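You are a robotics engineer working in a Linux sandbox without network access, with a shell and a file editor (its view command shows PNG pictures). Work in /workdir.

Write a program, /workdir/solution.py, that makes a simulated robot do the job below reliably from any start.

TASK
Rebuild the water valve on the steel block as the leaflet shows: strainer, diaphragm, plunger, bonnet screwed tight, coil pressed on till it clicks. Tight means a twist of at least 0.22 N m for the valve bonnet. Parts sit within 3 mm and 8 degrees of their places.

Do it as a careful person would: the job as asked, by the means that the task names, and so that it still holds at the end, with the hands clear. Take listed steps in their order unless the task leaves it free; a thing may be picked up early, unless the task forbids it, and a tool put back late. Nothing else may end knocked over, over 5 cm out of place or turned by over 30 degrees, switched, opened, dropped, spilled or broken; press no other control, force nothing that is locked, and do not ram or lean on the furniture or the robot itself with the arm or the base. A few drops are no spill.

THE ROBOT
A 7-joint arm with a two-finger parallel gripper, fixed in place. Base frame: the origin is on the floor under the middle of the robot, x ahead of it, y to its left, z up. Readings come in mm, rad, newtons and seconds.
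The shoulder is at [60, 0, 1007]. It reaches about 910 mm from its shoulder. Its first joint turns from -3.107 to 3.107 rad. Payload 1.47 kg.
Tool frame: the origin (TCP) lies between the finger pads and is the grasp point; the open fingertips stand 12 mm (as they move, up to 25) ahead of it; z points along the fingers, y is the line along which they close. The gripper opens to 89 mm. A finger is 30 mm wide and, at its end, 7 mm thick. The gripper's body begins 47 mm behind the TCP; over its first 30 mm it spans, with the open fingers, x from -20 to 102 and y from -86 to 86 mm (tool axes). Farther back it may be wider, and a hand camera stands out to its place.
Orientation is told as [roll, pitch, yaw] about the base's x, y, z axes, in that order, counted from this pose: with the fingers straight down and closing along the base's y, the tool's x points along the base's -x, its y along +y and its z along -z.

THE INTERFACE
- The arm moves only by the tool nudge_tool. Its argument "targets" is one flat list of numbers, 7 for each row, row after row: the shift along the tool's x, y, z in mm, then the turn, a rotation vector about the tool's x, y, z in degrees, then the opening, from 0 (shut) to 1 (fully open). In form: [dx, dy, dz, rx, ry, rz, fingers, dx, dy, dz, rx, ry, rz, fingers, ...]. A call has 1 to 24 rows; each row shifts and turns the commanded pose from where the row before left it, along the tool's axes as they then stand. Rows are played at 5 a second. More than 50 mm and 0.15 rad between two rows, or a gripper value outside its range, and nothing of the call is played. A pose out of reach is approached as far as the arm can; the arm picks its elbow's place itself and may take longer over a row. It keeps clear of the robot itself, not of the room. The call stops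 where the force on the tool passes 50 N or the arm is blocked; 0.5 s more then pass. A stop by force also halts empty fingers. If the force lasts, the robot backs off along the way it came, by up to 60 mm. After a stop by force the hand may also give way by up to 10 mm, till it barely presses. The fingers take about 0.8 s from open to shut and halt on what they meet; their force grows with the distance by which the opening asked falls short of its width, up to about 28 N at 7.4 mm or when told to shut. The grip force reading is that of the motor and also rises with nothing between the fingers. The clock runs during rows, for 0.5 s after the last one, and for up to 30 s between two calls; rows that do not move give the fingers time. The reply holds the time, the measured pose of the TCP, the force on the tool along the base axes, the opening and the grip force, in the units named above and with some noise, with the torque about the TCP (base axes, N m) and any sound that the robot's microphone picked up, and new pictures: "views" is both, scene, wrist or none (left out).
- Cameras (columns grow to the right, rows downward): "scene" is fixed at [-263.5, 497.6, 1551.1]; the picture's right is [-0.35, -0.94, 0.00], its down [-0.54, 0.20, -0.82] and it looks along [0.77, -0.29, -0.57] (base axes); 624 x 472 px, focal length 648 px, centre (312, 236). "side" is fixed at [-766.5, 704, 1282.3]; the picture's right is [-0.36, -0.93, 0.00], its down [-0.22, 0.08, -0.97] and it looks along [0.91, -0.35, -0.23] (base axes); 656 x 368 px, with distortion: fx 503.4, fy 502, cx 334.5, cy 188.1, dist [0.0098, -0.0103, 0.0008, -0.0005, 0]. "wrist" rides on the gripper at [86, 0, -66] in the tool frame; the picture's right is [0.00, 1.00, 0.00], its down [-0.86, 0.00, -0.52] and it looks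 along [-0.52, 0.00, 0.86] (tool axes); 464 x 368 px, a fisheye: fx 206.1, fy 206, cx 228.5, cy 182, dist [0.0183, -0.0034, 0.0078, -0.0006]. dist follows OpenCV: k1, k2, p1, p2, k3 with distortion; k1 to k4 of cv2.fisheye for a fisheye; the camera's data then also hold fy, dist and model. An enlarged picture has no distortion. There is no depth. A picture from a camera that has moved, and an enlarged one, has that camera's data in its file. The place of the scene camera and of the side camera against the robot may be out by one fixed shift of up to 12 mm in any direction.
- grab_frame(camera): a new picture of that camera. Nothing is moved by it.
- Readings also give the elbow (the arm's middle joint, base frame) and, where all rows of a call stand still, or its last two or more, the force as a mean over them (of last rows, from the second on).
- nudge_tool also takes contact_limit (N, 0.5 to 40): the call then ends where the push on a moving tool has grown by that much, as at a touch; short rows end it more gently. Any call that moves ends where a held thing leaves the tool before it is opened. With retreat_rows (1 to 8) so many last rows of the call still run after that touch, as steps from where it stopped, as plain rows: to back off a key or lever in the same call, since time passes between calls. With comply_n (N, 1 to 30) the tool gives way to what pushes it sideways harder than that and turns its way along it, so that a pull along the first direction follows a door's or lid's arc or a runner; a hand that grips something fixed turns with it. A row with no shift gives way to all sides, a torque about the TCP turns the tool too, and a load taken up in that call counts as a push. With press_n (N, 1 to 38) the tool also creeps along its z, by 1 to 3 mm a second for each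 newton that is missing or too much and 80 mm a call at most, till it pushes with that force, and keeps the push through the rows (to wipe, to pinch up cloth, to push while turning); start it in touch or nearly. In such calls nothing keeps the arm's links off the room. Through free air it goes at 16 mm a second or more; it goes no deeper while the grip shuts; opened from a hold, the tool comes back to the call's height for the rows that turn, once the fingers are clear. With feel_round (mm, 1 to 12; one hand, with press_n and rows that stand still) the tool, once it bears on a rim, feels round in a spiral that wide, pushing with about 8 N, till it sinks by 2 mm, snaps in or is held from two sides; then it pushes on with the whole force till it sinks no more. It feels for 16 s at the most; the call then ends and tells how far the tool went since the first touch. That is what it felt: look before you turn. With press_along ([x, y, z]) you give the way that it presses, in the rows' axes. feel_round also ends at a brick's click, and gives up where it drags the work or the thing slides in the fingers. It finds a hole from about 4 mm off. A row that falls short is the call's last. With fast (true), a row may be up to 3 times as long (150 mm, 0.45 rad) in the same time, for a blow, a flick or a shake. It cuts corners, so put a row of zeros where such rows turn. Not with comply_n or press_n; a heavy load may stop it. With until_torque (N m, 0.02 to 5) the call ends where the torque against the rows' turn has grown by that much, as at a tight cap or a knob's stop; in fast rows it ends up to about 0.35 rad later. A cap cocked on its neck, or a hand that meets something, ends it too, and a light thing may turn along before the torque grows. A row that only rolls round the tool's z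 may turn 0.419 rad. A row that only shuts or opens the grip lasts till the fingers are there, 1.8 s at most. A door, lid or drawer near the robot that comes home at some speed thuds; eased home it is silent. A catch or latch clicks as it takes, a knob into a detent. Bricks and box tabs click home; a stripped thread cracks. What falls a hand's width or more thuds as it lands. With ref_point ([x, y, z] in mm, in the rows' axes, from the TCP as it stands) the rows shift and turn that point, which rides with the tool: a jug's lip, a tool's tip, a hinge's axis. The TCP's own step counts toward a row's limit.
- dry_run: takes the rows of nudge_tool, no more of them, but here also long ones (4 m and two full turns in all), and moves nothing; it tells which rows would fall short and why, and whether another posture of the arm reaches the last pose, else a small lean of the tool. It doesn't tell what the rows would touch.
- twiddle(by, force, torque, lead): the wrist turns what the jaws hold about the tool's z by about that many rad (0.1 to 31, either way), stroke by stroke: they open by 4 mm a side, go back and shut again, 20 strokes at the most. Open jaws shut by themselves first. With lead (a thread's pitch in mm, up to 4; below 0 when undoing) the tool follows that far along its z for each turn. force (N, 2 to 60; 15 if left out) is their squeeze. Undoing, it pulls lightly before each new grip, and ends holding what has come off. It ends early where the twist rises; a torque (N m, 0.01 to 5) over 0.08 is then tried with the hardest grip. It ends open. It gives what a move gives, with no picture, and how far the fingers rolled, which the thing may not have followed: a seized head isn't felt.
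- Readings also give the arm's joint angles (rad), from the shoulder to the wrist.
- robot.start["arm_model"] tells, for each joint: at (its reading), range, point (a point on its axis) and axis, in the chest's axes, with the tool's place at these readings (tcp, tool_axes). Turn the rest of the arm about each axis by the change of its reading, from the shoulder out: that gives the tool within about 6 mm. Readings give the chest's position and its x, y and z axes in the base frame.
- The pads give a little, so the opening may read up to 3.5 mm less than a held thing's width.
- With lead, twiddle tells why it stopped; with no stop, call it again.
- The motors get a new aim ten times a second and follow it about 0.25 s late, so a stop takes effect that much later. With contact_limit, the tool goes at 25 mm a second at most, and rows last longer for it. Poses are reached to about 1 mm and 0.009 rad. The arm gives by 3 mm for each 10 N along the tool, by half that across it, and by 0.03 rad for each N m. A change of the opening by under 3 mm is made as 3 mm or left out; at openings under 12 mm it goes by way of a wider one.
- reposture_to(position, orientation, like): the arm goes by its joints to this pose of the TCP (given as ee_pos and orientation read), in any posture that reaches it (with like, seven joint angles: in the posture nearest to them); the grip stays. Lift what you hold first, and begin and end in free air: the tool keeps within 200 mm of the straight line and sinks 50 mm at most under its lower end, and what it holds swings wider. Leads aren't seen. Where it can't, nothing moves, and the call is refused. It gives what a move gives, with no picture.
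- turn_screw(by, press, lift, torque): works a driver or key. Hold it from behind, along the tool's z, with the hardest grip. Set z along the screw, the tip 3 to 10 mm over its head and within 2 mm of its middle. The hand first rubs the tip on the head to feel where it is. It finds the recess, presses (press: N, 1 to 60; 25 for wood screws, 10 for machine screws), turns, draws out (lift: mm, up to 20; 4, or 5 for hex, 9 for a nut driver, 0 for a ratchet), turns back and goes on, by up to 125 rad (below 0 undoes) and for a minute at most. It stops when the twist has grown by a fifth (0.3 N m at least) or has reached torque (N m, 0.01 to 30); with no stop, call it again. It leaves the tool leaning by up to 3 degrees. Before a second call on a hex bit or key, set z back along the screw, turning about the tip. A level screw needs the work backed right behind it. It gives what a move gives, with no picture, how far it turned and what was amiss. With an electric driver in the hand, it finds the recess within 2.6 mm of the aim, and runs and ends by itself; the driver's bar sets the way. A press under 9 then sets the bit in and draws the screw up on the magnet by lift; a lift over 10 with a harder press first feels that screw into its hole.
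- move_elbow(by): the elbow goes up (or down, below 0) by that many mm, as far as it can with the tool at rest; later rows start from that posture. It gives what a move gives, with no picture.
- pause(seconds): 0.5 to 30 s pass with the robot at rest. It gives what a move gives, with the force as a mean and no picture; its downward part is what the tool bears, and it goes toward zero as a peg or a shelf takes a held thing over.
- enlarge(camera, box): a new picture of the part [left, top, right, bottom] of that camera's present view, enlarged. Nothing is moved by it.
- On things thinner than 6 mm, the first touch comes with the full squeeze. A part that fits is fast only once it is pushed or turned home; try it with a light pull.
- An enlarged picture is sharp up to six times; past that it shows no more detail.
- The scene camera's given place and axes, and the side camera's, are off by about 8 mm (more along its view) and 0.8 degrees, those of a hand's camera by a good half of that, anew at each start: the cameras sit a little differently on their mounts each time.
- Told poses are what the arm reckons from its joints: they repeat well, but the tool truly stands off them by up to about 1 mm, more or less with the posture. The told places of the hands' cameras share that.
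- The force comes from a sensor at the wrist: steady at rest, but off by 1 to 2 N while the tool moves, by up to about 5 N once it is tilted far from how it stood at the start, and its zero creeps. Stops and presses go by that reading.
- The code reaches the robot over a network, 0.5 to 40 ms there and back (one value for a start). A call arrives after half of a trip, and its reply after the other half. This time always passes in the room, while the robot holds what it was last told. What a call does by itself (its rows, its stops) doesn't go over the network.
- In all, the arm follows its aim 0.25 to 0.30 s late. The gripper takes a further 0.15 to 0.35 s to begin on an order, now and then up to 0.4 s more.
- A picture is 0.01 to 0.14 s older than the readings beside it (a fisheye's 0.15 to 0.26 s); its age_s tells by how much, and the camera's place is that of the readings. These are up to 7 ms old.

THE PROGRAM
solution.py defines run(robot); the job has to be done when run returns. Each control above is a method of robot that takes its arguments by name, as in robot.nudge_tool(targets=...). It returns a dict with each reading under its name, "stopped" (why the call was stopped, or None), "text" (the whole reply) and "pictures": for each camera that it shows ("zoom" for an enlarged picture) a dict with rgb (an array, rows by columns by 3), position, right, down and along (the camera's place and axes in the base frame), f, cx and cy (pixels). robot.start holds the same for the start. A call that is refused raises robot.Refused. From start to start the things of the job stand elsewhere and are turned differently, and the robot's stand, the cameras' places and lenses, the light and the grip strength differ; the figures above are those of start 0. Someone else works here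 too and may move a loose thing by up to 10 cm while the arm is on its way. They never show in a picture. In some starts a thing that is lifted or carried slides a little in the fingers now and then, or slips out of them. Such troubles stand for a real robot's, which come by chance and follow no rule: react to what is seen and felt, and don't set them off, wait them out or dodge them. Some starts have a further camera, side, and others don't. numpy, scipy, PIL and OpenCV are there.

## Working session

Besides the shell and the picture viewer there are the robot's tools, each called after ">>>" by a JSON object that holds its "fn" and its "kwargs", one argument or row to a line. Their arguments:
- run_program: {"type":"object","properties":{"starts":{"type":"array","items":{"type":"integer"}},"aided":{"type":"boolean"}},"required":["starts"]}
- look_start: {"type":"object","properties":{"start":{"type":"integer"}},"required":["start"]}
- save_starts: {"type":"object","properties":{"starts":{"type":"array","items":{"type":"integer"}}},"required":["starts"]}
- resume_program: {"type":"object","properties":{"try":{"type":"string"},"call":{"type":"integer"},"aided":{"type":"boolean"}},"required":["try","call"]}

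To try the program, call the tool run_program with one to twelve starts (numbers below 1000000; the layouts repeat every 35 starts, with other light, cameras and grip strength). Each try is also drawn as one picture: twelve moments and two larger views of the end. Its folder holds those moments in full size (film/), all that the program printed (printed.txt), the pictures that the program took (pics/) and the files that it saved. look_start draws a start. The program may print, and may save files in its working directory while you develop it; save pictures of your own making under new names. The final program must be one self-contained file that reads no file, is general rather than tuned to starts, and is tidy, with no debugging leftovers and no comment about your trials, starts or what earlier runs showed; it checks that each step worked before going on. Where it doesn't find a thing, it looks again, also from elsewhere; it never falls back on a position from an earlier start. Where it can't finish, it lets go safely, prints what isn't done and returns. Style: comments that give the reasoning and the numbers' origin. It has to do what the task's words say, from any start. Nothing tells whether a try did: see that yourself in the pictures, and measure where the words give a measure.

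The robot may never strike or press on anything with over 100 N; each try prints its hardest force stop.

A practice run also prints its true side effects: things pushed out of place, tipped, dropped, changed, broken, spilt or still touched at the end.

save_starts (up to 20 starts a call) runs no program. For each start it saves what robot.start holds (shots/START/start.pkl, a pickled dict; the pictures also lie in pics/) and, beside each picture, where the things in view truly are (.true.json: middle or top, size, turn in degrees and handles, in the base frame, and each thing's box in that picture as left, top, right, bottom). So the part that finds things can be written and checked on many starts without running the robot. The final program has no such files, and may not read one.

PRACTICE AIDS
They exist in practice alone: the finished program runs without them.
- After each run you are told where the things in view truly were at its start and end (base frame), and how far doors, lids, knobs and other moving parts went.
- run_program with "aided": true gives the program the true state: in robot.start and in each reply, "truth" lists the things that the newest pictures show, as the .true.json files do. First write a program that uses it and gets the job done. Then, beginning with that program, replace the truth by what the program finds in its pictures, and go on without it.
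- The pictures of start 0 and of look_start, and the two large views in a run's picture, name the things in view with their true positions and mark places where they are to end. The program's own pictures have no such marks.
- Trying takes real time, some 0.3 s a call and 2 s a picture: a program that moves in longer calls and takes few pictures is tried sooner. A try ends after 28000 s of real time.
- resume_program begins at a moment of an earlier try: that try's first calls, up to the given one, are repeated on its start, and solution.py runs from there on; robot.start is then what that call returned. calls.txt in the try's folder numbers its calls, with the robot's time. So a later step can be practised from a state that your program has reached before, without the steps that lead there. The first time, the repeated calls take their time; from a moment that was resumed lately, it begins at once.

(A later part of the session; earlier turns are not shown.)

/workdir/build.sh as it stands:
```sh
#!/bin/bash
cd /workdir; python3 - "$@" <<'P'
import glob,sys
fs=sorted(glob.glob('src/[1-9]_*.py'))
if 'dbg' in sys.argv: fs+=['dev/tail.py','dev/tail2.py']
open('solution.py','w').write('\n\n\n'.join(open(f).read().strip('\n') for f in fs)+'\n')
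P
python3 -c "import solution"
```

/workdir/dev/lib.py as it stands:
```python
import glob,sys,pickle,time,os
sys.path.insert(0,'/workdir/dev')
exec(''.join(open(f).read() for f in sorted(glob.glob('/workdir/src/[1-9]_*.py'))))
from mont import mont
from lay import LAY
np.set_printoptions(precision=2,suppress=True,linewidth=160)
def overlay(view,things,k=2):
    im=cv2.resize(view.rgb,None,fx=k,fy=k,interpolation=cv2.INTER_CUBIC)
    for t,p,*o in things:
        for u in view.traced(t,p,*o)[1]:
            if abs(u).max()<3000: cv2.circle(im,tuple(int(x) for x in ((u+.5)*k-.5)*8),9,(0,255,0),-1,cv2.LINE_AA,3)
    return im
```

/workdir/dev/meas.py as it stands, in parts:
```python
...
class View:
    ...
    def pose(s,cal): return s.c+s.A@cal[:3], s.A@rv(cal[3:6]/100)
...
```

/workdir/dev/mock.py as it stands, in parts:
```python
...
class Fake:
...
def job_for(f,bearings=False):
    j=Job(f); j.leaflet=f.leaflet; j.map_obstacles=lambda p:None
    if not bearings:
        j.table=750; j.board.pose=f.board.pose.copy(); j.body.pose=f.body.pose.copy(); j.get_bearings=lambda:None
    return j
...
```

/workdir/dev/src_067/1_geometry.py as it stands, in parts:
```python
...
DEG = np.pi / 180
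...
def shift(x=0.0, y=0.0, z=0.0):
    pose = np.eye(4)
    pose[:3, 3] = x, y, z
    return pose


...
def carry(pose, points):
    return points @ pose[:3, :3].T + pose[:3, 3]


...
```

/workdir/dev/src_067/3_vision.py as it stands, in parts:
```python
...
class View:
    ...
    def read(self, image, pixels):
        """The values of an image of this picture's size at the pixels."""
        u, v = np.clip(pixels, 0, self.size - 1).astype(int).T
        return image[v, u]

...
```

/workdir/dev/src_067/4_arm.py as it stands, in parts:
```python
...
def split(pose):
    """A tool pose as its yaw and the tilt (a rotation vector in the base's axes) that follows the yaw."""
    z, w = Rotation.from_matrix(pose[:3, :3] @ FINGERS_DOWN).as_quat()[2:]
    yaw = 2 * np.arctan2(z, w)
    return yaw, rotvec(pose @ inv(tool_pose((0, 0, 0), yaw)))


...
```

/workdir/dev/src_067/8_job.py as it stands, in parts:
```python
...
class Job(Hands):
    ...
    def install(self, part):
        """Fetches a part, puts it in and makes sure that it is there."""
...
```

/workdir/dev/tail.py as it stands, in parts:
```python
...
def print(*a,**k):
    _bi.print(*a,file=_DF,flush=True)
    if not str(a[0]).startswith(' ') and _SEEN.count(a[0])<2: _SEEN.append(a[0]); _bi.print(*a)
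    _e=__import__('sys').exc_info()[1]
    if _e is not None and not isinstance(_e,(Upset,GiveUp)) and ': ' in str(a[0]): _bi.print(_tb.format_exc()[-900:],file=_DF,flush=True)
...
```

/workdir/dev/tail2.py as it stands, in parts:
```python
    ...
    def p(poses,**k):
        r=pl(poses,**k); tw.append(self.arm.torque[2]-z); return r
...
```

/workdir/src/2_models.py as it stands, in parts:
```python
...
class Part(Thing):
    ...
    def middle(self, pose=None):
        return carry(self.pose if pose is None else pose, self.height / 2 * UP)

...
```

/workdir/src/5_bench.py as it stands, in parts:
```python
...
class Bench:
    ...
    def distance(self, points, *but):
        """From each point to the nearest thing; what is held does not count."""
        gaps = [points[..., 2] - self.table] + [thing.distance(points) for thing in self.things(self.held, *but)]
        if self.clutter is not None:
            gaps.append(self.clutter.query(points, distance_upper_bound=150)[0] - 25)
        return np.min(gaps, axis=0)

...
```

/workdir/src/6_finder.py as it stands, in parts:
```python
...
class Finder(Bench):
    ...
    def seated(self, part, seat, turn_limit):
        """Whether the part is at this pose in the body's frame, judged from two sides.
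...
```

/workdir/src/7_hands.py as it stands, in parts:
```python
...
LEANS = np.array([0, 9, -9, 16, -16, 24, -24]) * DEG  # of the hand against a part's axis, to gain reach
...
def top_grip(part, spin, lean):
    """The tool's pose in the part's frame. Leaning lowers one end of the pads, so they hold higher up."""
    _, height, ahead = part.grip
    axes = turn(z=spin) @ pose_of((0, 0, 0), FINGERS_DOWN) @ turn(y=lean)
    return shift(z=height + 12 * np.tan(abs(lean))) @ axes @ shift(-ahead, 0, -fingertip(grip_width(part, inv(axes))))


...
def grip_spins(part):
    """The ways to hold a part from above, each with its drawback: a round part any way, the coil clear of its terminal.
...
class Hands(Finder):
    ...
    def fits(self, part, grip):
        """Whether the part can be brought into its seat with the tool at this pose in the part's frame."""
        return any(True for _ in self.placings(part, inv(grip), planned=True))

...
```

```bash
cd /workdir/dev; cat t87.py; wc mock.py; cat mock.py | cut -c1-220
```

```text
exec(open('/workdir/dev/mock.py').read().split("if __name__")[0])
rng=np.random.default_rng(int(sys.argv[1]))
for n in 31,3,9,22:
    f=Fake(n); j=job_for(f); p=f.parts[0]
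    yaw=rng.uniform(0,6.28); c=p.middle()+np.r_[rng.uniform(-10,10,2),0]
    p.pose=shift(*c[:2],f.ground(c))@p.resting(turn(z=yaw)@turn(y=116*DEG)@turn(z=np.pi/2))
    for a,b in zip(j.parts,f.parts): a.pose=b.pose.copy()
    g=j.side_grips(j.parts[0]); print(n,p.middle(),len(g),len(list(j.usable(j.parts[0],g))))
    t=time.time()
    try: j.install(j.parts[0]); print('ok',f.t,time.time()-t)
    except Upset as e: print('upset',e,f.t)
 128  532 8835 mock.py
# crude kinematic stand-in for the simulator: smoke tests and planning tests only
exec(open('/workdir/dev/lib.py').read())
import copy
CEN=dict(strainer=(0,0,13.3),diaphragm=(0,0,10),plunger=(0,0,14),bonnet=(0,0,28),coil=(0,3,14))
COL=dict(strainer=(40,70,170),diaphragm=(35,35,35),plunger=(150,150,150),bonnet=(120,125,130),coil=(190,30,30))
class Fake:
    class Refused(Exception): pass
    def __init__(s,n):
        s.start=pickle.load(open(f'/workdir/shots/{n}/start.pkl','rb')); T=LAY[n]; s.t=0
        a=Arm(s); s.j=a.joints; s.q=a.angles; s.pose=a.tool; s.mount=a.mount; s.lens=a.lens; s.w=88.7; s.held=None; s.tq=0; s.hook=None; s.calls=0
        s.body=valve_body(); s.board=parts_board(); s.parts=valve_parts(); s.seated=[]; s.minc=99
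        s.body.pose=shift(*T['body']['centre'][:2],750)@turn(z=T['body']['yaw']*DEG)
        if 'board' in T: s.board.pose=shift(*T['board']['centre'][:2],750)@turn(z=T['board']['yaw']*DEG)
        else:
            b=next(b for b in (find_board(View(s.start['pictures'][c]),750) for c in ('wrist','scene','side') if c in s.start['pictures']) if b is not None); s.board.pose=b
        l=T.get('leaflet'); s.leaflet=l and Thing('leaflet',[Box((-210,210),(0,310),(-130,3))],pose=shift(*l['centre'][:2],750)@turn(z=l['yaw']*DEG)@shift(0,-100,0)@turn(x=60*DEG))
        for p in s.parts:
            t=T[p.name]; s.put(p,t['centre'],t['yaw']*DEG,t['tilt'])
    def ground(s,c): return Finder.ground(type('x',(),dict(board=s.board,body=s.body,table=750)),np.array(c,float))
    def put(s,p,c,yaw,tilt,spin=0):
        if p.name=='strainer' and tilt>100: spin=np.pi/2
        p.pose=shift(*c[:2],s.ground(c))@p.resting(turn(z=yaw)@turn(y=tilt*DEG)@turn(z=spin))
    def reply(s,stop=None,**k):
        e=Rotation.from_matrix(s.pose[:3,:3]@FINGERS_DOWN).as_euler('xyz')
        return dict(t=s.t,ee_pos=s.pose[:3,3].tolist(),orientation=e.tolist(),width=s.w,ft_torque=[0,0,s.tq],stopped=stop,**{'joint angles':s.q.tolist()},**k)
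    def between_pads(s):
        for p in s.parts[::-1]:
            P=carry(inv(s.pose)@p.pose,p.skin); m=(abs(P[:,0])<15)&(P[:,2]<fingertip(min(s.w,46)))&(abs(P[:,1])<s.w/2+1)
            if m.sum()>2: return p,np.ptp(P[m,1])
        return None,0
    def nudge_tool(s,targets,contact_limit=None,until_torque=None):
        rows=np.reshape(targets,(-1,7)); assert len(rows)<=24; s.calls+=1; heard=''
        for r in rows:
            s.t+=.2; assert norm(r[:3])<=50 and (norm(r[3:6])*DEG<=.15), r
            new=s.pose@nudged([*r[:3],*r[3:6]*DEG]); w=r[6]*88.7; assert 0<=r[6]<=1
            if s.hook:
                st=s.hook(s)
                if st: return s.reply(st)
            if s.held and w>s.w+1:
                p=s.held; s.held=None; s.tq=0; p.squeeze=1; s.settle(p)
            if not s.held and w<s.w:
                p,pw=s.between_pads()
                if p and w<pw: s.held=p; s.inh=inv(s.pose)@p.pose; s.w=pw*(.55 if p.soft else 1); p.squeeze=.55 if p.soft else 1; s.inh=s.inh@turn(z=heading(s.inh[1,:2])-np.pi/2) if p.soft else s.inh
            if not s.held: s.w=w
            sol=s.j.solve(s.q,new)
            if sol is None: print('FAKE: out of reach',new[:3,3]); return s.reply('out of reach')
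            p=s.held; coil=s.parts[4]
            if p and p.name=='bonnet' and p in s.seated and abs(r[5])>.1 and abs(r[2])<3:
                z=p.pose[2,3]-abs(r[5])/360*2.3
                if z<750+43.7: s.tq=.5; s.pose,s.q=new,sol[0]; return s.reply('torque' if until_torque else None)
                p.pose[2,3]=z
            elif p:
                pp=new@s.inh; low=carry(pp,p.skin)[:,2].min(); home=s.body.pose@p.seat
                fl=home[2,3] if norm((pp-home)[:2,3])<4 else s.ground(p.middle(pp))
                if low<fl-.3 and new[2,3]<s.pose[2,3]-.01:
                    new=shift(z=fl-low)@new; p.pose=new@s.inh; s.pose=new
                    return s.reply('the force on the tool changed by as much as was asked' if contact_limit else 'force 50')
                p.pose=pp
                if p in s.seated and low>fl+3: s.seated.remove(p)
            elif contact_limit and coil in s.seated and abs(s.w-18.5)<1 and coil.distance(carry(new,hand_skin(s.w))).min()<0:
                if contact_limit>20: heard='snap'; coil.pose[2,3]=816.5
                return s.reply('the force on the tool changed by as much as was asked',heard=heard)
            s.pose,s.q=new,sol[0]
            if (abs(s.q[[0,2,4,6]])>3.1).any(): print('FAKE: joint limit',s.q)
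            pts=carry(new,hand_skin(s.w))
            for t in [s.body,s.board,s.leaflet,*s.parts]:
                if t and t is not s.held and t.distance(pts).min()<-1.5: print('FAKE: hand in',t.name,round(s.t),round(t.distance(pts).min(),1))
        s.t+=.5; return s.reply()
    def move_elbow(s,by):
        for _ in range(60):
            tool,pts,ax=s.j.forward(s.q); J=np.c_[np.cross(ax,tool[:3,3]-pts),250*ax].T; n=np.linalg.svd(J)[2][-1]
            c=[s.j.solve(s.q+k*.05*n,s.pose) for k in (1,-1)]; c=[x for x in c if x and x[1][0][2]>pts[3][2]+.02]
            if not c: break
            s.q=max(c,key=lambda x:x[1][0][2])[0]
        return s.reply()
    def reposture_to(s,position,orientation,like):
        s.pose=pose_of(position,Rotation.from_euler("xyz",orientation).as_matrix()@FINGERS_DOWN); s.q=s.j.solve(np.array(like),s.pose)[0]; print('FAKE: reposture',s.q); return s.reply()
    def settle(s,p):
        home=s.body.pose@p.seat
        if p in s.seated: return
        if norm((p.pose-home)[:2,3])<3: p.pose=shift(*home[:3,3])@turn(z=heading(p.pose[:3,0])); s.seated.append(p)
        elif tilt_of(p.pose)<p.rights+.1: s.put(p,p.middle(),heading(p.pose[:3,0]),0)
        else: s.put(p,p.middle(),heading(p.pose[:3,2]),min(p.tips,key=lambda t:abs(t*DEG-tilt_of(p.pose))))
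    def render(s,pic,size):
        K=2; pic['rgb']=np.zeros((size[1],size[0],3),np.uint8); v=View(pic); im=np.full((size[1]*K,size[0]*K,3),205,np.uint8)
        hand=Thing('f',finger_boxes(s.w)+HAND_BOXES[:1],pose=s.pose)
        px=lambda P:np.clip((v.project(P)+.5)*K-.5,-9000,9000)
        things=[s.board,s.body]+sorted(s.parts,key=lambda p:-norm(p.middle()-v.eye))
        for t in things+[hand]:
            c={'board':(200,140,80),'valve body':(110,115,120),'f':(25,25,25)}.get(t.name) or COL[t.name]
            for k,so in enumerate(t.solids):
                P=carry(t.pose,so.surface(8.)*[1,t.squeeze,1])
                if (carry(inv(v.camera),P)[:,2]<5).any(): continue
                if t is s.body and k: c=(170,165,150)
                if t in s.seated and t.name in('strainer','diaphragm'): continue
                cv2.fillConvexPoly(im,cv2.convexHull(np.round(px(P)).astype(np.int32)),c)
        for t in things[1:]:
            e=t.outline(t.pose,v.eye,[o for o in things[1:]+[hand] if o is not t]); L=3.1 if t is s.body else 1.1
            if not len(e): continue
            e=e[carry(inv(v.camera)@t.pose,e[:,:3])[:,2]>5]
            L=np.where(np.abs(e[:,2])>17,1.1,L)[:,None]
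            a,b=px(carry(t.pose,e[:,:3]-L*e[:,3:])),px(carry(t.pose,e[:,:3]+L*e[:,3:]))
            n=unit((b-a)[:,::-1]*(1,-1))*1.5
            for u,w,m in zip(a,b,n):
                for sg,c in((1,(250,250,250)),(-1,(0,0,0))): cv2.line(im,tuple(int(x) for x in (u+sg*m)*8),tuple(int(x) for x in (w+sg*m)*8),c,2,cv2.LINE_AA,3)
        pic['rgb']=cv2.resize(im,size,interpolation=cv2.INTER_AREA); return pic
    def cam(s,C,**k): return dict(position=C[:3,3],right=C[:3,0],down=C[:3,1],along=C[:3,2],**k)
    def grab_frame(s,camera):
        if camera!='wrist': return s.reply(pictures={camera:s.start['pictures'][camera]})
        p=dict(s.start['pictures']['wrist']); p.update(s.cam(s.pose@s.mount))
        return s.reply(pictures=dict(wrist=s.render(p,(464,368))))
    def enlarge(s,camera,box):
        assert 0<=box[0]<box[2]<=464 and 0<=box[1]<box[3]<=368,box
        C=s.pose@s.mount; z=s.lens.rays(np.array([(box[0]+box[2])/2,(box[1]+box[3])/2]))@s.lens.camera[:3,:3]
        x=unit(np.cross([0,1,0],z)); C=C@pose_of((0,0,0),np.c_[x,np.cross(z,x),z])
        s.lastpic=s.render(s.cam(C,f=232/np.tan((box[2]-box[0])/2/206),cx=232,cy=232),(464,464))
        return s.reply(pictures=dict(zoom=s.lastpic))
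def job_for(f,bearings=False):
    j=Job(f); j.leaflet=f.leaflet; j.map_obstacles=lambda p:None
    if not bearings:
        j.table=750; j.board.pose=f.board.pose.copy(); j.body.pose=f.body.pose.copy(); j.get_bearings=lambda:None
    return j
if __name__=='__main__':
    for n in map(int,sys.argv[1:]):
        f=Fake(n); j=job_for(f,True); t=time.time()
        j.read_bonnet=(lambda rb:lambda b:(rb(b)[0],0.))(j.read_bonnet)
        try: j.rebuild(); print(n,'done',f.t,f.calls,time.time()-t,[p.name for p in f.seated])
        except GiveUp as e: print(n,'gave up',e); j.let_go_safely(); cv2.imwrite('/workdir/v/a.png',f.lastpic['rgb'][...,::-1])
```

```bash
cd /workdir/dev; cat > t88.py <<'E'
exec(open('/workdir/dev/mock.py').read().split("if __name__")[0])
rng=np.random.default_rng(int(sys.argv[1]))
for n in rng.choice([k for k in range(35) if k!=20],int(sys.argv[2]),replace=False):
    f=Fake(n); j=job_for(f); k=rng.integers(5); p=f.parts[k]
    for q,jq in zip(f.parts[:k],j.parts):
        q.pose=f.body.pose@q.seat
        if q.name=='bonnet': q.pose=shift(z=-7.3)@q.pose
        f.seated.append(q); j.fitted.append(jq)
    tip=rng.choice(p.tips)
    for _ in range(50):
        c=p.middle()+np.r_[rng.uniform(-25,25,2),0]; old=p.pose
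        f.put(p,c,rng.uniform(0,6.28),tip)
        if min(t.distance(carry(p.pose,p.skin)).min() for t in [f.body,f.board,*f.parts] if t is not p)>-.1: break
        p.pose=old
    for a,b in zip(j.parts,f.parts): a.pose=b.pose.copy()
    rec=[]
    def hook(s):
        if s.held:
            sk=carry(s.held.pose,s.held.skin); rec.append(sk[:,2].min()-750)
            for t in [s.body,s.board,*s.parts]:
                if t is not s.held and t not in s.seated and t is not s.body and t.distance(sk).min()<-1: print('LOAD in',t.name,round(s.t))
    f.hook=hook
    pd=j.put_down
    def put(*a):
        rec.clear(); pd(*a); print('   put_down top',round(max(rec)),'rows',len(rec))
    j.put_down=put
    t=time.time()
    try: j.install(j.parts[k]); print(n,p.name,tip,'ok',round(f.t),round(time.time()-t))
    except Upset as e: print(n,p.name,tip,'upset',e,f.t)
E
(timeout 400 python3 -u t88.py 1 14 > o1.txt 2>&1 &  timeout 400 python3 -u t88.py 2 14 > o2.txt 2>&1; wait); cat o1.txt o2.txt
```

```text
   put_down top 52 rows 41
11 bonnet 90 ok 77 7
   put_down top 32 rows 47
0 diaphragm 110 ok 69 7
   put_down top 64 rows 53
   put_down top 40 rows 37
7 diaphragm 180 ok 109 10
   put_down top 28 rows 19
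   put_down top 69 rows 44
29 strainer 90 ok 99 14
   put_down top 41 rows 43
17 bonnet 90 ok 84 8
   put_down top 26 rows 45
13 strainer 90 ok 70 7
   put_down top 52 rows 41
33 bonnet 90 ok 75 7
   put_down top 40 rows 48
   put_down top 28 rows 23
31 coil 90 ok 108 26
   put_down top 28 rows 29
   put_down top 53 rows 54
   put_down top 52 rows 33
30 strainer 116 ok 129 20
   put_down top 28 rows 36
9 strainer 90 ok 74 7
   put_down top 40 rows 42
   put_down top 40 rows 39
27 coil 180 ok 117 18
   put_down top 28 rows 23
   put_down top 40 rows 45
28 diaphragm 110 ok 103 11
   put_down top 40 rows 40
   put_down top 40 rows 39
3 coil 180 ok 126 16
   put_down top 40 rows 42
   put_down top 40 rows 39
23 coil 180 ok 115 16
10 bonnet 113 upset the seat of the bonnet is out of reach 4.200000000000001
   put_down top 40 rows 40
24 plunger 90 ok 73 7
   put_down top 64 rows 52
9 coil 90 ok 87 11
   put_down top 40 rows 40
28 bonnet 90 ok 78 7
   put_down top 28 rows 51
   put_down top 40 rows 43
6 plunger 90 ok 107 11
   put_down top 52 rows 44
5 bonnet 113 ok 72 7
   put_down top 53 rows 69
   put_down top 53 rows 61
26 diaphragm 180 ok 118 10
   put_down top 28 rows 29
   put_down top 41 rows 65
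18 coil 90 ok 105 25
   put_down top 52 rows 41
22 strainer 90 ok 73 8
   put_down top 40 rows 39
   put_down top 40 rows 39
2 strainer 116 ok 100 12
   put_down top 40 rows 42
7 plunger 90 ok 77 7
   put_down top 40 rows 40
   put_down top 40 rows 37
12 diaphragm 180 ok 104 10
   put_down top 28 rows 29
   put_down top 40 rows 44
17 plunger 90 ok 101 11
   put_down top 40 rows 42
   put_down top 40 rows 42
33 coil 180 ok 115 16
```

```bash
cd /workdir/dev; cat > t89.py <<'E'
exec(open('/workdir/dev/mock.py').read().split("if __name__")[0])
for n in range(35):
    if n==20: continue
    f=Fake(n); j=job_for(f)
    for a,b in zip(j.parts,f.parts): a.pose=b.pose.copy()
    out=[]
    for p in j.parts:
        ok=[round(l/DEG) for l in LEANS if any(j.fits(p,top_grip(p,s,l)) for s,_ in list(grip_spins(p))[::1 if p.repeat else 6])]
        out.append(ok if 0 not in ok else '0')
    if out!=['0']*5: print(n,f.body.pose[:2,3],norm(f.body.pose[:2,3]-j.arm.joints.shoulder[:2]).round(),j.arm.joints.shoulder,out,j.arm.angles)
E
timeout 500 python3 t89.py
```

```text
1 [729.  97.] 676.0 [  59.9    0.  1006.9] [[9, 16, -16, 24, -24], '0', '0', '0', '0'] [ 1.12 -0.48 -0.5   2.1  -0.22  1.46 -2.45]
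3 [721. 209.] 693.0 [  60.    -0.2 1007. ] [[9, -9, 16, -16, 24, -24], '0', '0', '0', '0'] [ 0.99 -0.38  0.    2.13  0.    1.39 -2.15]
4 [678. 272.] 675.0 [  60.    0. 1007.] [[], '0', '0', '0', '0'] [-1.69 -1.11  0.81  2.13  0.75  1.87  2.15]
5 [702. 293.] 706.0 [  59.9   -0.1 1006.9] ['0', '0', '0', '0', [9, 16, -16, 24, -24]] [ 1.32 -0.26  0.01  2.02  0.    1.39 -1.82]
10 [705. 280.] 703.0 [  59.9   -0.1 1007. ] [[], [], [], [], []] [ 1.33 -0.81 -1.04  2.   -0.68  1.62 -2.71]
21 [710. 150.] 667.0 [  60.1   -0.1 1007. ] [[16, -16, 24], [], [], [], []] [ 1.4  -0.79 -1.03  2.08 -0.65  1.55 -2.59]
28 [691. 311.] 704.0 [  59.9   -0.1 1006.9] [[9, -9, 16, -16, 24, -24], '0', '0', '0', '0'] [ 0.6  -0.1  -0.01  1.9   0.    1.34 -2.55]
30 [713. 294.] 716.0 [  59.9   -0.1 1007. ] [[9, 16, 24], '0', '0', '0', '0'] [ 1.07 -0.25  0.01  1.97  0.    1.42 -2.06]
32 [651. 178.] 617.0 [  59.9   -0.1 1007.1] [[], [16, -16, 24, -24], [16, -16, 24, -24], [16, -16, 24, -24], [-9, -16, -24]] [ 1.48 -0.71 -1.1   2.06 -0.63  1.48 -2.57]
34 [728. 217.] 702.0 [  60.     0.2 1007.2] ['0', [9, -9, 16, -16, 24, -24], [9, -9, 16, -16, 24, -24], [9, -9, 16, -16, 24, -24], [9, -9, 16, -16, 24, -24]] [-0.78 -0.24  0.29  2.16  0.07  1.22  2.62]
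```

```bash
cd /workdir; ./build.sh; awk 'length>120' solution.py; cp solution.py dev/sol_clean_069.py; cp -r src dev/src_069; python3 -m pyflakes solution.py 2>&1 | head
```

```text
python3.13: No module named pyflakes
```

>>> {"fn": "run_program", "kwargs": {
  "starts": [318,324,346,301,303,305,308,312,316,327,330,325]
}}

```text
start 318: the program ran to its end; ended at 717 s after 545 calls; force stops 0; side effects: none; picture: runs/069_start318/film.png
truly, at the start (base frame, mm): water valve body middle [721.0, 209.0, 778.0], turned 137.0 degrees; inlet strainer middle [539.0, 317.0, 759.0], turned 1.0 degrees; valve diaphragm middle [491.0, 273.0, 768.0], turned -25.0 degrees; valve plunger middle [418.0, 237.0, 772.0], turned 79.0 degrees; valve bonnet middle [511.0, 193.0, 781.0], turned -13.0 degrees; solenoid coil middle [430.0, 189.0, 772.0], turned -27.0 degrees; carrot top middle [497.0, -218.0, 762.0], turned -150.0 degrees; celery stub middle [498.0, -260.0, 762.0], turned -30.0 degrees; scrap saucer middle [510.0, -240.0, 760.0], turned 0.0 degrees; lemon peel middle [535.0, -240.0, 763.0], turned 90.0 degrees
truly, at the end (base frame, mm): water valve body middle [718.0, 213.0, 778.0], turned 127.0 degrees; inlet strainer middle [743.0, 180.0, 805.0], turned -53.0 degrees; valve diaphragm middle [706.0, 229.0, 804.0], turned -40.0 degrees; valve plunger middle [706.0, 228.0, 821.0], turned 64.0 degrees; valve bonnet middle [706.0, 229.0, 821.0], turned -67.0 degrees; solenoid coil middle [703.0, 227.0, 830.0], turned 127.0 degrees; water valve leaflet middle [693.0, -10.0, 883.0], turned 179.0 degrees; valve parts board middle [488.0, 226.0, 757.0], turned 171.0 degrees
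truly, parts that move: spray bottle trigger turns from 0 (shut) to 20 (open) degrees: -0 at the start, -0 to -0 on the way, -0 at the end
The valve is rebuilt.

start 324: the program ran to its end; ended at 508 s after 399 calls; force stops 0; side effects: none; picture: runs/069_start324/film.png
truly, at the start (base frame, mm): water valve body middle [331.0, 452.0, 778.0], turned -144.0 degrees; inlet strainer middle [445.0, 306.0, 771.0], turned 14.0 degrees; valve diaphragm middle [502.0, 283.0, 768.0], turned -39.0 degrees; valve plunger middle [548.0, 245.0, 772.0], turned -39.0 degrees; valve bonnet middle [507.0, 359.0, 786.0], turned -39.0 degrees; solenoid coil middle [573.0, 306.0, 772.0], turned -39.0 degrees; valve parts board middle [524.0, 309.0, 757.0], turned -39.0 degrees; water valve leaflet middle [498.0, 625.0, 883.0], turned -48.0 degrees
truly, at the end (base frame, mm): water valve body middle [330.0, 450.0, 778.0], turned -145.0 degrees; inlet strainer middle [365.0, 475.0, 805.0], turned 35.0 degrees; valve diaphragm middle [314.0, 439.0, 804.0], turned -45.0 degrees; valve plunger middle [314.0, 439.0, 821.0], turned -46.0 degrees; valve bonnet middle [314.0, 439.0, 821.0], turned -134.0 degrees; solenoid coil middle [316.0, 437.0, 830.0], turned -145.0 degrees; valve parts board middle [524.0, 309.0, 757.0], turned -39.0 degrees; water valve leaflet middle [498.0, 625.0, 883.0], turned -48.0 degrees
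truly, parts that move: pizza box left lid wing turns from 90 (shut) to 0 (open) degrees: 0 at the start, 0 to 0 on the way, 0 at the end; pizza box lid flap turns from 90 (shut) to 0 (open) degrees: 0 at the start, 0 to 0 on the way, 0 at the end; pizza box lid turns from 90 (shut) to 0 (open) degrees: 0 at the start, 0 to 0 on the way, 0 at the end
press the coil home: the move was stopped (stopped in row 3: the held thing left the tool; the commanded pose is now the measured one)
The valve is rebuilt.

start 346: the program ran to its end; ended at 503 s after 396 calls; force stops 0; side effects: none; picture: runs/069_start346/film.png
truly, at the start (base frame, mm): water valve body middle [463.0, 362.0, 778.0], turned -79.0 degrees; inlet strainer middle [465.0, 212.0, 771.0], turned -90.0 degrees; valve diaphragm middle [450.0, 159.0, 768.0], turned 13.0 degrees; valve plunger middle [509.0, 72.0, 772.0], turned 19.0 degrees; valve bonnet middle [527.0, 195.0, 786.0], turned -90.0 degrees; solenoid coil middle [528.0, 110.0, 772.0], turned -90.0 degrees; valve parts board middle [499.0, 150.0, 757.0], turned -90.0 degrees; water valve leaflet middle [712.0, 431.0, 883.0], turned -98.0 degrees
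truly, at the end (base frame, mm): water valve body middle [459.0, 363.0, 778.0], turned -83.0 degrees; inlet strainer middle [455.0, 405.0, 805.0], turned -83.0 degrees; valve diaphragm middle [462.0, 343.0, 804.0], turned 2.0 degrees; valve plunger middle [462.0, 343.0, 821.0], turned 14.0 degrees; valve bonnet middle [462.0, 343.0, 821.0], turned 174.0 degrees; solenoid coil middle [465.0, 344.0, 830.0], turned -83.0 degrees; valve parts board middle [499.0, 150.0, 757.0], turned -90.0 degrees; water valve leaflet middle [712.0, 431.0, 883.0], turned -98.0 degrees
truly, parts that move: pizza box lid flap turns from 90 (shut) to 0 (open) degrees: 0 at the start, 0 to 0 on the way, 0 at the end
The valve is rebuilt.

start 301: the program ran to its end; ended at 554 s after 407 calls; force stops 0; side effects: none; picture: runs/069_start301/film.png
truly, at the start (base frame, mm): water valve body middle [710.0, 150.0, 778.0], turned 71.0 degrees; inlet strainer middle [564.0, 202.0, 771.0], turned 172.0 degrees; valve diaphragm middle [476.0, 160.0, 768.0], turned 124.0 degrees; valve plunger middle [432.0, 189.0, 772.0], turned -117.0 degrees; valve bonnet middle [538.0, 143.0, 786.0], turned 172.0 degrees; solenoid coil middle [418.0, 148.0, 772.0], turned -178.0 degrees; valve parts board middle [498.0, 177.0, 757.0], turned 172.0 degrees; water valve leaflet middle [658.0, -131.0, 883.0], turned -179.0 degrees
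truly, at the end (base frame, mm): water valve body middle [710.0, 150.0, 778.0], turned 68.0 degrees; inlet strainer middle [695.0, 111.0, 805.0], turned -111.0 degrees; valve diaphragm middle [717.0, 168.0, 804.0], turned 116.0 degrees; valve plunger middle [718.0, 169.0, 821.0], turned -124.0 degrees; valve bonnet middle [717.0, 168.0, 821.0], turned 87.0 degrees; solenoid coil middle [714.0, 169.0, 830.0], turned 68.0 degrees; water valve leaflet middle [658.0, -131.0, 883.0], turned -179.0 degrees; valve parts board middle [498.0, 177.0, 757.0], turned 172.0 degrees; carrot top middle [497.0, -318.0, 762.0], turned -150.0 degrees
truly, parts that move: pizza box left lid wing turns from 90 (shut) to 0 (open) degrees: 0 at the start, 0 to 0 on the way, 0 at the end; pizza box lid flap turns from 90 (shut) to 0 (open) degrees: 0 at the start, 0 to 0 on the way, 0 at the end
The valve is rebuilt.

start 303: the program ran to its end; ended at 567 s after 438 calls; force stops 0; side effects: none; picture: runs/069_start303/film.png
truly, at the start (base frame, mm): water valve body middle [635.0, 318.0, 778.0], turned -42.0 degrees; inlet strainer middle [459.0, 323.0, 771.0], turned 179.0 degrees; valve diaphragm middle [321.0, 343.0, 768.0], turned 130.0 degrees; valve plunger middle [310.0, 236.0, 772.0], turned 65.0 degrees; valve bonnet middle [440.0, 261.0, 786.0], turned 179.0 degrees; solenoid coil middle [355.0, 262.0, 772.0], turned 179.0 degrees; valve parts board middle [396.0, 290.0, 757.0], turned 179.0 degrees
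truly, at the end (base frame, mm): water valve body middle [632.0, 319.0, 778.0], turned -46.0 degrees; inlet strainer middle [603.0, 349.0, 805.0], turned 134.0 degrees; valve diaphragm middle [646.0, 304.0, 803.0], turned 125.0 degrees; valve plunger middle [646.0, 305.0, 820.0], turned 55.0 degrees; valve bonnet middle [646.0, 304.0, 821.0], turned -3.0 degrees; solenoid coil middle [648.0, 306.0, 830.0], turned -47.0 degrees; water valve leaflet middle [632.0, 53.0, 883.0], turned 178.0 degrees; valve parts board middle [396.0, 290.0, 757.0], turned 179.0 degrees
truly, parts that move: pizza box lid flap turns from 90 (shut) to 0 (open) degrees: 0 at the start, 0 to 0 on the way, 0 at the end; pizza box lid turns from 90 (shut) to 0 (open) degrees: 0 at the start, 0 to 0 on the way, 0 at the end
The valve is rebuilt.

start 305: the program ran to its end; ended at 733 s after 539 calls; force stops 0; side effects: none; picture: runs/069_start305/film.png
truly, at the start (base frame, mm): water valve body middle [311.0, 561.0, 778.0], turned 74.0 degrees; inlet strainer middle [339.0, 407.0, 771.0], turned -96.0 degrees; valve diaphragm middle [333.0, 357.0, 768.0], turned -50.0 degrees; valve plunger middle [343.0, 314.0, 772.0], turned -32.0 degrees; valve bonnet middle [402.0, 363.0, 781.0], turned -137.0 degrees; solenoid coil middle [339.0, 262.0, 773.0], turned -126.0 degrees; valve parts board middle [366.0, 342.0, 757.0], turned -96.0 degrees
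truly, at the end (base frame, mm): water valve body middle [309.0, 562.0, 778.0], turned 71.0 degrees; inlet strainer middle [295.0, 522.0, 805.0], turned 71.0 degrees; valve diaphragm middle [316.0, 580.0, 804.0], turned -66.0 degrees; valve plunger middle [316.0, 580.0, 821.0], turned -42.0 degrees; valve bonnet middle [316.0, 580.0, 821.0], turned 44.0 degrees; solenoid coil middle [313.0, 581.0, 830.0], turned 71.0 degrees; valve parts board middle [366.0, 342.0, 757.0], turned -96.0 degrees; water valve leaflet middle [618.0, 525.0, 883.0], turned -86.0 degrees
truly, parts that move: pizza box left lid wing turns from 90 (shut) to 0 (open) degrees: 0 at the start, 0 to 0 on the way, 0 at the end; pizza box lid flap turns from 90 (shut) to 0 (open) degrees: 0 at the start, 0 to 0 on the way, 0 at the end
fit the strainer: the strainer is not as it was in the fingers
fit the strainer: the strainer is not where it was
fit the strainer: the move was stopped (stopped in row 5: the held thing left the tool; the commanded pose is now the measured one)
fit the strainer: the strainer does not rest as it seemed to
The valve is rebuilt.

start 308: the program ran to its end; ended at 667 s after 529 calls; force stops 0; side effects: none; picture: runs/069_start308/film.png
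truly, at the start (base frame, mm): water valve body middle [691.0, 311.0, 778.0], turned -82.0 degrees; inlet strainer middle [475.0, 149.0, 759.0], turned 20.0 degrees; valve diaphragm middle [531.0, 306.0, 768.0], turned -99.0 degrees; valve plunger middle [403.0, 312.0, 772.0], turned -158.0 degrees; valve bonnet middle [533.0, 250.0, 786.0], turned -178.0 degrees; solenoid coil middle [470.0, 296.0, 772.0], turned 62.0 degrees; valve parts board middle [487.0, 277.0, 757.0], turned -178.0 degrees
truly, at the end (base frame, mm): water valve body middle [685.0, 313.0, 778.0], turned -93.0 degrees; inlet strainer middle [687.0, 355.0, 805.0], turned -94.0 degrees; valve diaphragm middle [684.0, 293.0, 803.0], turned -114.0 degrees; valve plunger middle [684.0, 293.0, 820.0], turned -172.0 degrees; valve bonnet middle [684.0, 293.0, 821.0], turned 13.0 degrees; solenoid coil middle [686.0, 293.0, 830.0], turned -93.0 degrees; water valve leaflet middle [704.0, 38.0, 883.0], turned -179.0 degrees; valve parts board middle [487.0, 277.0, 757.0], turned -178.0 degrees; carrot top middle [497.0, -168.0, 762.0], turned -150.0 degrees; lemon peel middle [535.0, -190.0, 763.0], turned 90.0 degrees; scrap saucer middle [510.0, -190.0, 760.0], turned 0.0 degrees; dish sponge middle [797.0, -177.0, 766.0]
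truly, parts that move: pizza box left lid wing turns from 90 (shut) to 0 (open) degrees: 0 at the start, 0 to 0 on the way, 0 at the end; pizza box left back ear turns from 90 (shut) to 0 (open) degrees: 0 at the start, 0 to 0 on the way, 0 at the end; pizza box lid flap turns from 90 (shut) to 0 (open) degrees: 0 at the start, 0 to 0 on the way, 0 at the end
fit the coil: the move was stopped (stopped in row 9: the held thing left the tool; the commanded pose is now the measured one)
The valve is rebuilt.

start 312: the program ran to its end; ended at 785 s after 623 calls; force stops 0; side effects: none; picture: runs/069_start312/film.png
truly, at the start (base frame, mm): water valve body middle [651.0, 178.0, 778.0], turned 180.0 degrees; inlet strainer middle [414.0, 78.0, 759.0], turned -4.0 degrees; valve diaphragm middle [482.0, 233.0, 768.0], turned 119.0 degrees; valve plunger middle [394.0, 241.0, 772.0], turned 167.0 degrees; valve bonnet middle [495.0, 161.0, 786.0], turned -179.0 degrees; solenoid coil middle [440.0, 178.0, 772.0], turned -9.0 degrees; valve parts board middle [449.0, 188.0, 757.0], turned -179.0 degrees
truly, at the end (base frame, mm): water valve body middle [643.0, 183.0, 778.0], turned 163.0 degrees; inlet strainer middle [682.0, 170.0, 805.0], turned 164.0 degrees; valve diaphragm middle [623.0, 189.0, 803.0], turned 100.0 degrees; valve plunger middle [624.0, 189.0, 821.0], turned 150.0 degrees; valve bonnet middle [623.0, 189.0, 821.0], turned 1.0 degrees; solenoid coil middle [623.0, 186.0, 830.0], turned 164.0 degrees; valve parts board middle [445.0, 189.0, 757.0], turned -180.0 degrees; water valve leaflet middle [631.0, -76.0, 883.0], turned -176.0 degrees
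truly, parts that move: pizza box left lid wing turns from 90 (shut) to 0 (open) degrees: 0 at the start, 0 to 0 on the way, 0 at the end; pizza box left back ear turns from 90 (shut) to 0 (open) degrees: 0 at the start, 0 to 0 on the way, 0 at the end; pizza box lid flap turns from 90 (shut) to 0 (open) degrees: 0 at the start, 0 to 0 on the way, 0 at the end; pizza box lid turns from 90 (shut) to 0 (open) degrees: 0 at the start, 0 to 0 on the way, 0 at the end
fit the strainer: the strainer is not as it was in the fingers
fit the coil: the coil does not sit right
The valve is rebuilt.

start 316: the program ran to its end; ended at 572 s after 458 calls; force stops 0; side effects: none; picture: runs/069_start316/film.png
truly, at the start (base frame, mm): water valve body middle [729.0, 97.0, 778.0], turned -161.0 degrees; inlet strainer middle [554.0, 133.0, 771.0], turned 171.0 degrees; valve diaphragm middle [418.0, 172.0, 768.0], turned -26.0 degrees; valve plunger middle [404.0, 131.0, 772.0], turned -61.0 degrees; valve bonnet middle [528.0, 75.0, 786.0], turned 171.0 degrees; solenoid coil middle [443.0, 87.0, 772.0], turned 171.0 degrees; water valve leaflet middle [699.0, -126.0, 883.0], turned -176.0 degrees; carrot top middle [497.0, -318.0, 762.0], turned -150.0 degrees; valve parts board middle [487.0, 110.0, 757.0], turned 171.0 degrees; scrap saucer middle [510.0, -340.0, 760.0], turned 0.0 degrees; celery stub middle [498.0, -360.0, 762.0], turned -30.0 degrees; lemon peel middle [535.0, -340.0, 763.0], turned 90.0 degrees
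truly, at the end (base frame, mm): water valve body middle [720.0, 100.0, 778.0], turned -178.0 degrees; inlet strainer middle [761.0, 101.0, 805.0], turned -178.0 degrees; valve diaphragm middle [700.0, 99.0, 803.0], turned -46.0 degrees; valve plunger middle [700.0, 99.0, 821.0], turned -81.0 degrees; valve bonnet middle [700.0, 99.0, 821.0], turned 8.0 degrees; solenoid coil middle [700.0, 96.0, 830.0], turned -178.0 degrees; water valve leaflet middle [699.0, -126.0, 883.0], turned -176.0 degrees; valve parts board middle [488.0, 110.0, 757.0], turned 171.0 degrees; carrot top middle [497.0, -318.0, 762.0], turned -150.0 degrees; lemon peel middle [535.0, -340.0, 763.0], turned 90.0 degrees; scrap saucer middle [510.0, -340.0, 760.0], turned 0.0 degrees; celery stub middle [498.0, -360.0, 762.0], turned -30.0 degrees
truly, parts that move: pizza box left lid wing turns from 90 (shut) to 0 (open) degrees: 0 at the start, 0 to 0 on the way, 0 at the end; pizza box lid flap turns from 90 (shut) to 0 (open) degrees: 0 at the start, 0 to 0 on the way, 0 at the end; pizza box lid turns from 90 (shut) to 0 (open) degrees: 0 at the start, 0 to 0 on the way, 0 at the end
The valve is rebuilt.

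start 327: the program ran to its end; ended at 509 s after 356 calls; force stops 0; side effects: none; picture: runs/069_start327/film.png
truly, at the start (base frame, mm): water valve body middle [657.0, 321.0, 778.0], turned -105.0 degrees; inlet strainer middle [507.0, 314.0, 771.0], turned 180.0 degrees; valve diaphragm middle [403.0, 328.0, 768.0], turned -115.0 degrees; valve plunger middle [355.0, 220.0, 772.0], turned -52.0 degrees; valve bonnet middle [490.0, 252.0, 786.0], turned -180.0 degrees; solenoid coil middle [405.0, 251.0, 772.0], turned -180.0 degrees; valve parts board middle [445.0, 280.0, 757.0], turned 180.0 degrees
truly, at the end (base frame, mm): water valve body middle [652.0, 322.0, 778.0], turned -111.0 degrees; inlet strainer middle [666.0, 361.0, 805.0], turned -111.0 degrees; valve diaphragm middle [645.0, 303.0, 804.0], turned -102.0 degrees; valve plunger middle [644.0, 303.0, 820.0], turned -64.0 degrees; valve bonnet middle [645.0, 303.0, 821.0], turned 35.0 degrees; solenoid coil middle [647.0, 302.0, 830.0], turned -111.0 degrees; valve parts board middle [445.0, 280.0, 757.0], turned 180.0 degrees; water valve leaflet middle [728.0, 45.0, 883.0], turned 168.0 degrees
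truly, parts that move: pizza box left lid wing turns from 90 (shut) to 0 (open) degrees: 0 at the start, 0 to 0 on the way, 0 at the end; pizza box lid flap turns from 90 (shut) to 0 (open) degrees: 0 at the start, 0 to 0 on the way, 0 at the end
The valve is rebuilt.

start 330: the program ran to its end; ended at 589 s after 441 calls; force stops 0; side effects: none; picture: runs/069_start330/film.png
truly, at the start (base frame, mm): water valve body middle [629.0, 255.0, 778.0], turned 65.0 degrees; inlet strainer middle [466.0, 352.0, 771.0], turned -72.0 degrees; valve diaphragm middle [396.0, 331.0, 768.0], turned -74.0 degrees; valve plunger middle [335.0, 260.0, 772.0], turned -63.0 degrees; valve bonnet middle [457.0, 275.0, 781.0], turned -9.0 degrees; solenoid coil middle [342.0, 305.0, 772.0], turned -157.0 degrees; water valve leaflet middle [619.0, 32.0, 883.0], turned -179.0 degrees; valve parts board middle [413.0, 316.0, 757.0], turned -166.0 degrees; carrot top middle [397.0, -168.0, 762.0], turned -150.0 degrees; scrap saucer middle [410.0, -190.0, 760.0], turned 0.0 degrees; lemon peel middle [435.0, -190.0, 763.0], turned 90.0 degrees; celery stub middle [398.0, -210.0, 762.0], turned -30.0 degrees
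truly, at the end (base frame, mm): water valve body middle [629.0, 254.0, 778.0], turned 65.0 degrees; inlet strainer middle [611.0, 217.0, 805.0], turned -116.0 degrees; valve diaphragm middle [637.0, 273.0, 804.0], turned -72.0 degrees; valve plunger middle [638.0, 272.0, 821.0], turned -61.0 degrees; valve bonnet middle [637.0, 272.0, 821.0], turned 10.0 degrees; solenoid coil middle [635.0, 274.0, 830.0], turned 65.0 degrees; water valve leaflet middle [619.0, 32.0, 883.0], turned -179.0 degrees; valve parts board middle [413.0, 316.0, 757.0], turned -166.0 degrees; spray bottle trigger middle [900.0, -153.0, 975.0], turned to -0.0 degrees (shut 0.0, open 20.0); carrot top middle [397.0, -168.0, 762.0], turned -150.0 degrees; lemon peel middle [435.0, -190.0, 763.0], turned 90.0 degrees; lower dishwasher rack middle [785.0, 50.0, 541.0], turned -90.0 degrees; scrap saucer middle [410.0, -190.0, 760.0], turned 0.0 degrees; spray bottle middle [900.0, -190.0, 885.0], turned -90.0 degrees
truly, parts that move: spray bottle trigger turns from 0 (shut) to 20 (open) degrees: -0 at the start, -0 to -0 on the way, -0 at the end; pizza box left lid wing turns from 90 (shut) to 0 (open) degrees: 0 at the start, 0 to 0 on the way, 0 at the end; pizza box lid turns from 90 (shut) to 0 (open) degrees: 0 at the start, 0 to 0 on the way, 0 at the end; pizza box lid flap turns from 90 (shut) to 0 (open) degrees: 0 at the start, 0 to 0 on the way, 0 at the end
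fit the bonnet: the bonnet is not as it was in the fingers
The valve is rebuilt.

start 325: the program ran to its end; ended at 600 s after 456 calls; force stops 0; side effects: none; picture: runs/069_start325/film.png
truly, at the start (base frame, mm): water valve body middle [705.0, 280.0, 778.0], turned -86.0 degrees; inlet strainer middle [386.0, 266.0, 763.0], turned -123.0 degrees; valve diaphragm middle [495.0, 265.0, 768.0], turned -18.0 degrees; valve plunger middle [456.0, 261.0, 772.0], turned -61.0 degrees; valve bonnet middle [547.0, 209.0, 786.0], turned 175.0 degrees; solenoid coil middle [449.0, 197.0, 772.0], turned 57.0 degrees; valve parts board middle [504.0, 240.0, 757.0], turned 175.0 degrees; water valve leaflet middle [668.0, -33.0, 883.0], turned 176.0 degrees
truly, at the end (base frame, mm): water valve body middle [703.0, 281.0, 778.0], turned -88.0 degrees; inlet strainer middle [702.0, 322.0, 805.0], turned -88.0 degrees; valve diaphragm middle [704.0, 260.0, 804.0], turned -28.0 degrees; valve plunger middle [704.0, 260.0, 821.0], turned -71.0 degrees; valve bonnet middle [704.0, 261.0, 821.0], turned 87.0 degrees; solenoid coil middle [707.0, 261.0, 830.0], turned -88.0 degrees; valve parts board middle [504.0, 240.0, 757.0], turned 175.0 degrees; water valve leaflet middle [668.0, -33.0, 883.0], turned 176.0 degrees; dirty plate middle [765.0, 120.0, 516.0], turned 40.0 degrees
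truly, parts that move: pizza box lid flap turns from 90 (shut) to 0 (open) degrees: 0 at the start, 0 to 0 on the way, 0 at the end; pizza box left lid wing turns from 90 (shut) to 0 (open) degrees: 0 at the start, 0 to 0 on the way, 0 at the end
fit the bonnet: the move was stopped (stopped in row 4: the held thing left the tool; the commanded pose is now the measured one)
fit the coil: the move was stopped (stopped in row 7: the held thing left the tool; the commanded pose is now the measured one)
The valve is rebuilt.
```

```bash
cd /workdir/dev; cat > chk.py <<'E'
import numpy as np,sys
# start: body0 x y yaw | body x y yaw | strainer x y z yaw | diaphragm x y z | plunger x y z | bonnet x y z | coil x y z yaw
for l in sys.stdin:
    v=[float(x) for x in l.replace('|',' ').split()]
    if not v: continue
    n=int(v[0]); b0=v[1:4]; b=v[4:7]; a=np.radians(b[2]); R=np.array([[np.cos(a),np.sin(a)],[-np.sin(a),np.cos(a)]])
    f=lambda p,x,y=0: np.linalg.norm(R@(np.array(p[:2])-b[:2])-(x,y))
    s,d,p,bo,c=v[7:11],v[11:14],v[14:17],v[17:20],v[20:24]
    w=lambda x,m:(x+m/2)%m-m/2
    print(n,f'block {np.hypot(b[0]-b0[0],b[1]-b0[1]):4.0f}mm {w(b[2]-b0[2],360):4.0f}deg | off',*[f'{x:.1f}' for x in (f(s,-42),f(d,20),f(p,20),f(bo,20),f(c,20,3))],'| z',s[2],d[2],p[2],bo[2],c[2],'| yaw',w(s[3]-b[2],180),w(c[3]-b[2],360))
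E
python3 chk.py <<'E'
318 721 209 137 718 213 127 743 180 805 -53 706 229 804 706 228 821 706 229 821 703 227 830 127
324 331 452 -144 330 450 -145 365 475 805 35 314 439 804 314 439 821 314 439 821 316 437 830 -145
346 463 362 -79 459 363 -83 455 405 805 -83 462 343 804 462 343 821 462 343 821 465 344 830 -83
301 710 150 71 710 150 68 695 111 805 -111 717 168 804 718 169 821 717 168 821 714 169 830 68
303 635 318 -42 632 319 -46 603 349 805 134 646 304 803 646 305 820 646 304 821 648 306 830 -47
305 311 561 74 309 562 71 295 522 805 71 316 580 804 316 580 821 316 580 821 313 581 830 71
308 691 311 -82 685 313 -93 687 355 805 -94 684 293 803 684 293 820 684 293 821 686 293 830 -93
312 651 178 180 643 183 163 682 170 805 164 623 189 803 624 189 821 623 189 821 623 186 830 164
316 729 97 -161 720 100 -178 761 101 805 -178 700 99 803 700 99 821 700 99 821 700 96 830 -178
327 657 321 -105 652 322 -111 666 361 805 -111 645 303 804 644 303 820 645 303 821 647 302 830 -111
330 629 255 65 629 254 65 611 217 805 -116 637 273 804 638 272 821 637 272 821 635 274 830 65
325 705 280 -86 703 281 -88 702 322 805 -88 704 260 804 704 260 821 704 261 821 707 261 830 -88
E
```

```text
318 block    5mm  -10deg | off 0.6 0.0 1.0 0.0 0.6 | z 805.0 804.0 821.0 821.0 830.0 | yaw 0.0 0.0
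324 block    2mm   -1deg | off 1.1 0.6 0.6 0.6 1.1 | z 805.0 804.0 821.0 821.0 830.0 | yaw 0.0 0.0
346 block    4mm   -4deg | off 1.2 0.6 0.6 0.6 0.8 | z 805.0 804.0 821.0 821.0 830.0 | yaw 0.0 0.0
301 block    0mm   -3deg | off 0.7 0.7 0.7 0.7 1.0 | z 805.0 804.0 821.0 821.0 830.0 | yaw 1.0 0.0
303 block    3mm   -4deg | off 0.3 0.6 0.4 0.6 0.7 | z 805.0 803.0 820.0 821.0 830.0 | yaw 0.0 -1.0
305 block    2mm   -3deg | off 0.4 1.0 1.0 1.0 0.9 | z 805.0 804.0 821.0 821.0 830.0 | yaw 0.0 0.0
308 block    6mm  -11deg | off 0.2 0.1 0.1 0.1 1.0 | z 805.0 803.0 820.0 821.0 830.0 | yaw -1.0 0.0
312 block    9mm  -17deg | off 1.4 0.9 0.2 0.9 0.0 | z 805.0 803.0 821.0 821.0 830.0 | yaw 1.0 1.0
316 block    9mm  -17deg | off 1.1 0.3 0.3 0.3 0.3 | z 805.0 803.0 821.0 821.0 830.0 | yaw 0.0 0.0
327 block    5mm   -6deg | off 1.1 0.4 0.9 0.4 0.7 | z 805.0 804.0 820.0 821.0 830.0 | yaw 0.0 0.0
330 block    1mm    0deg | off 1.1 1.0 0.6 0.5 0.7 | z 805.0 804.0 821.0 821.0 830.0 | yaw -1.0 0.0
325 block    2mm   -2deg | off 1.1 1.1 1.1 0.3 0.3 | z 805.0 804.0 821.0 821.0 830.0 | yaw 0.0 0.0
```

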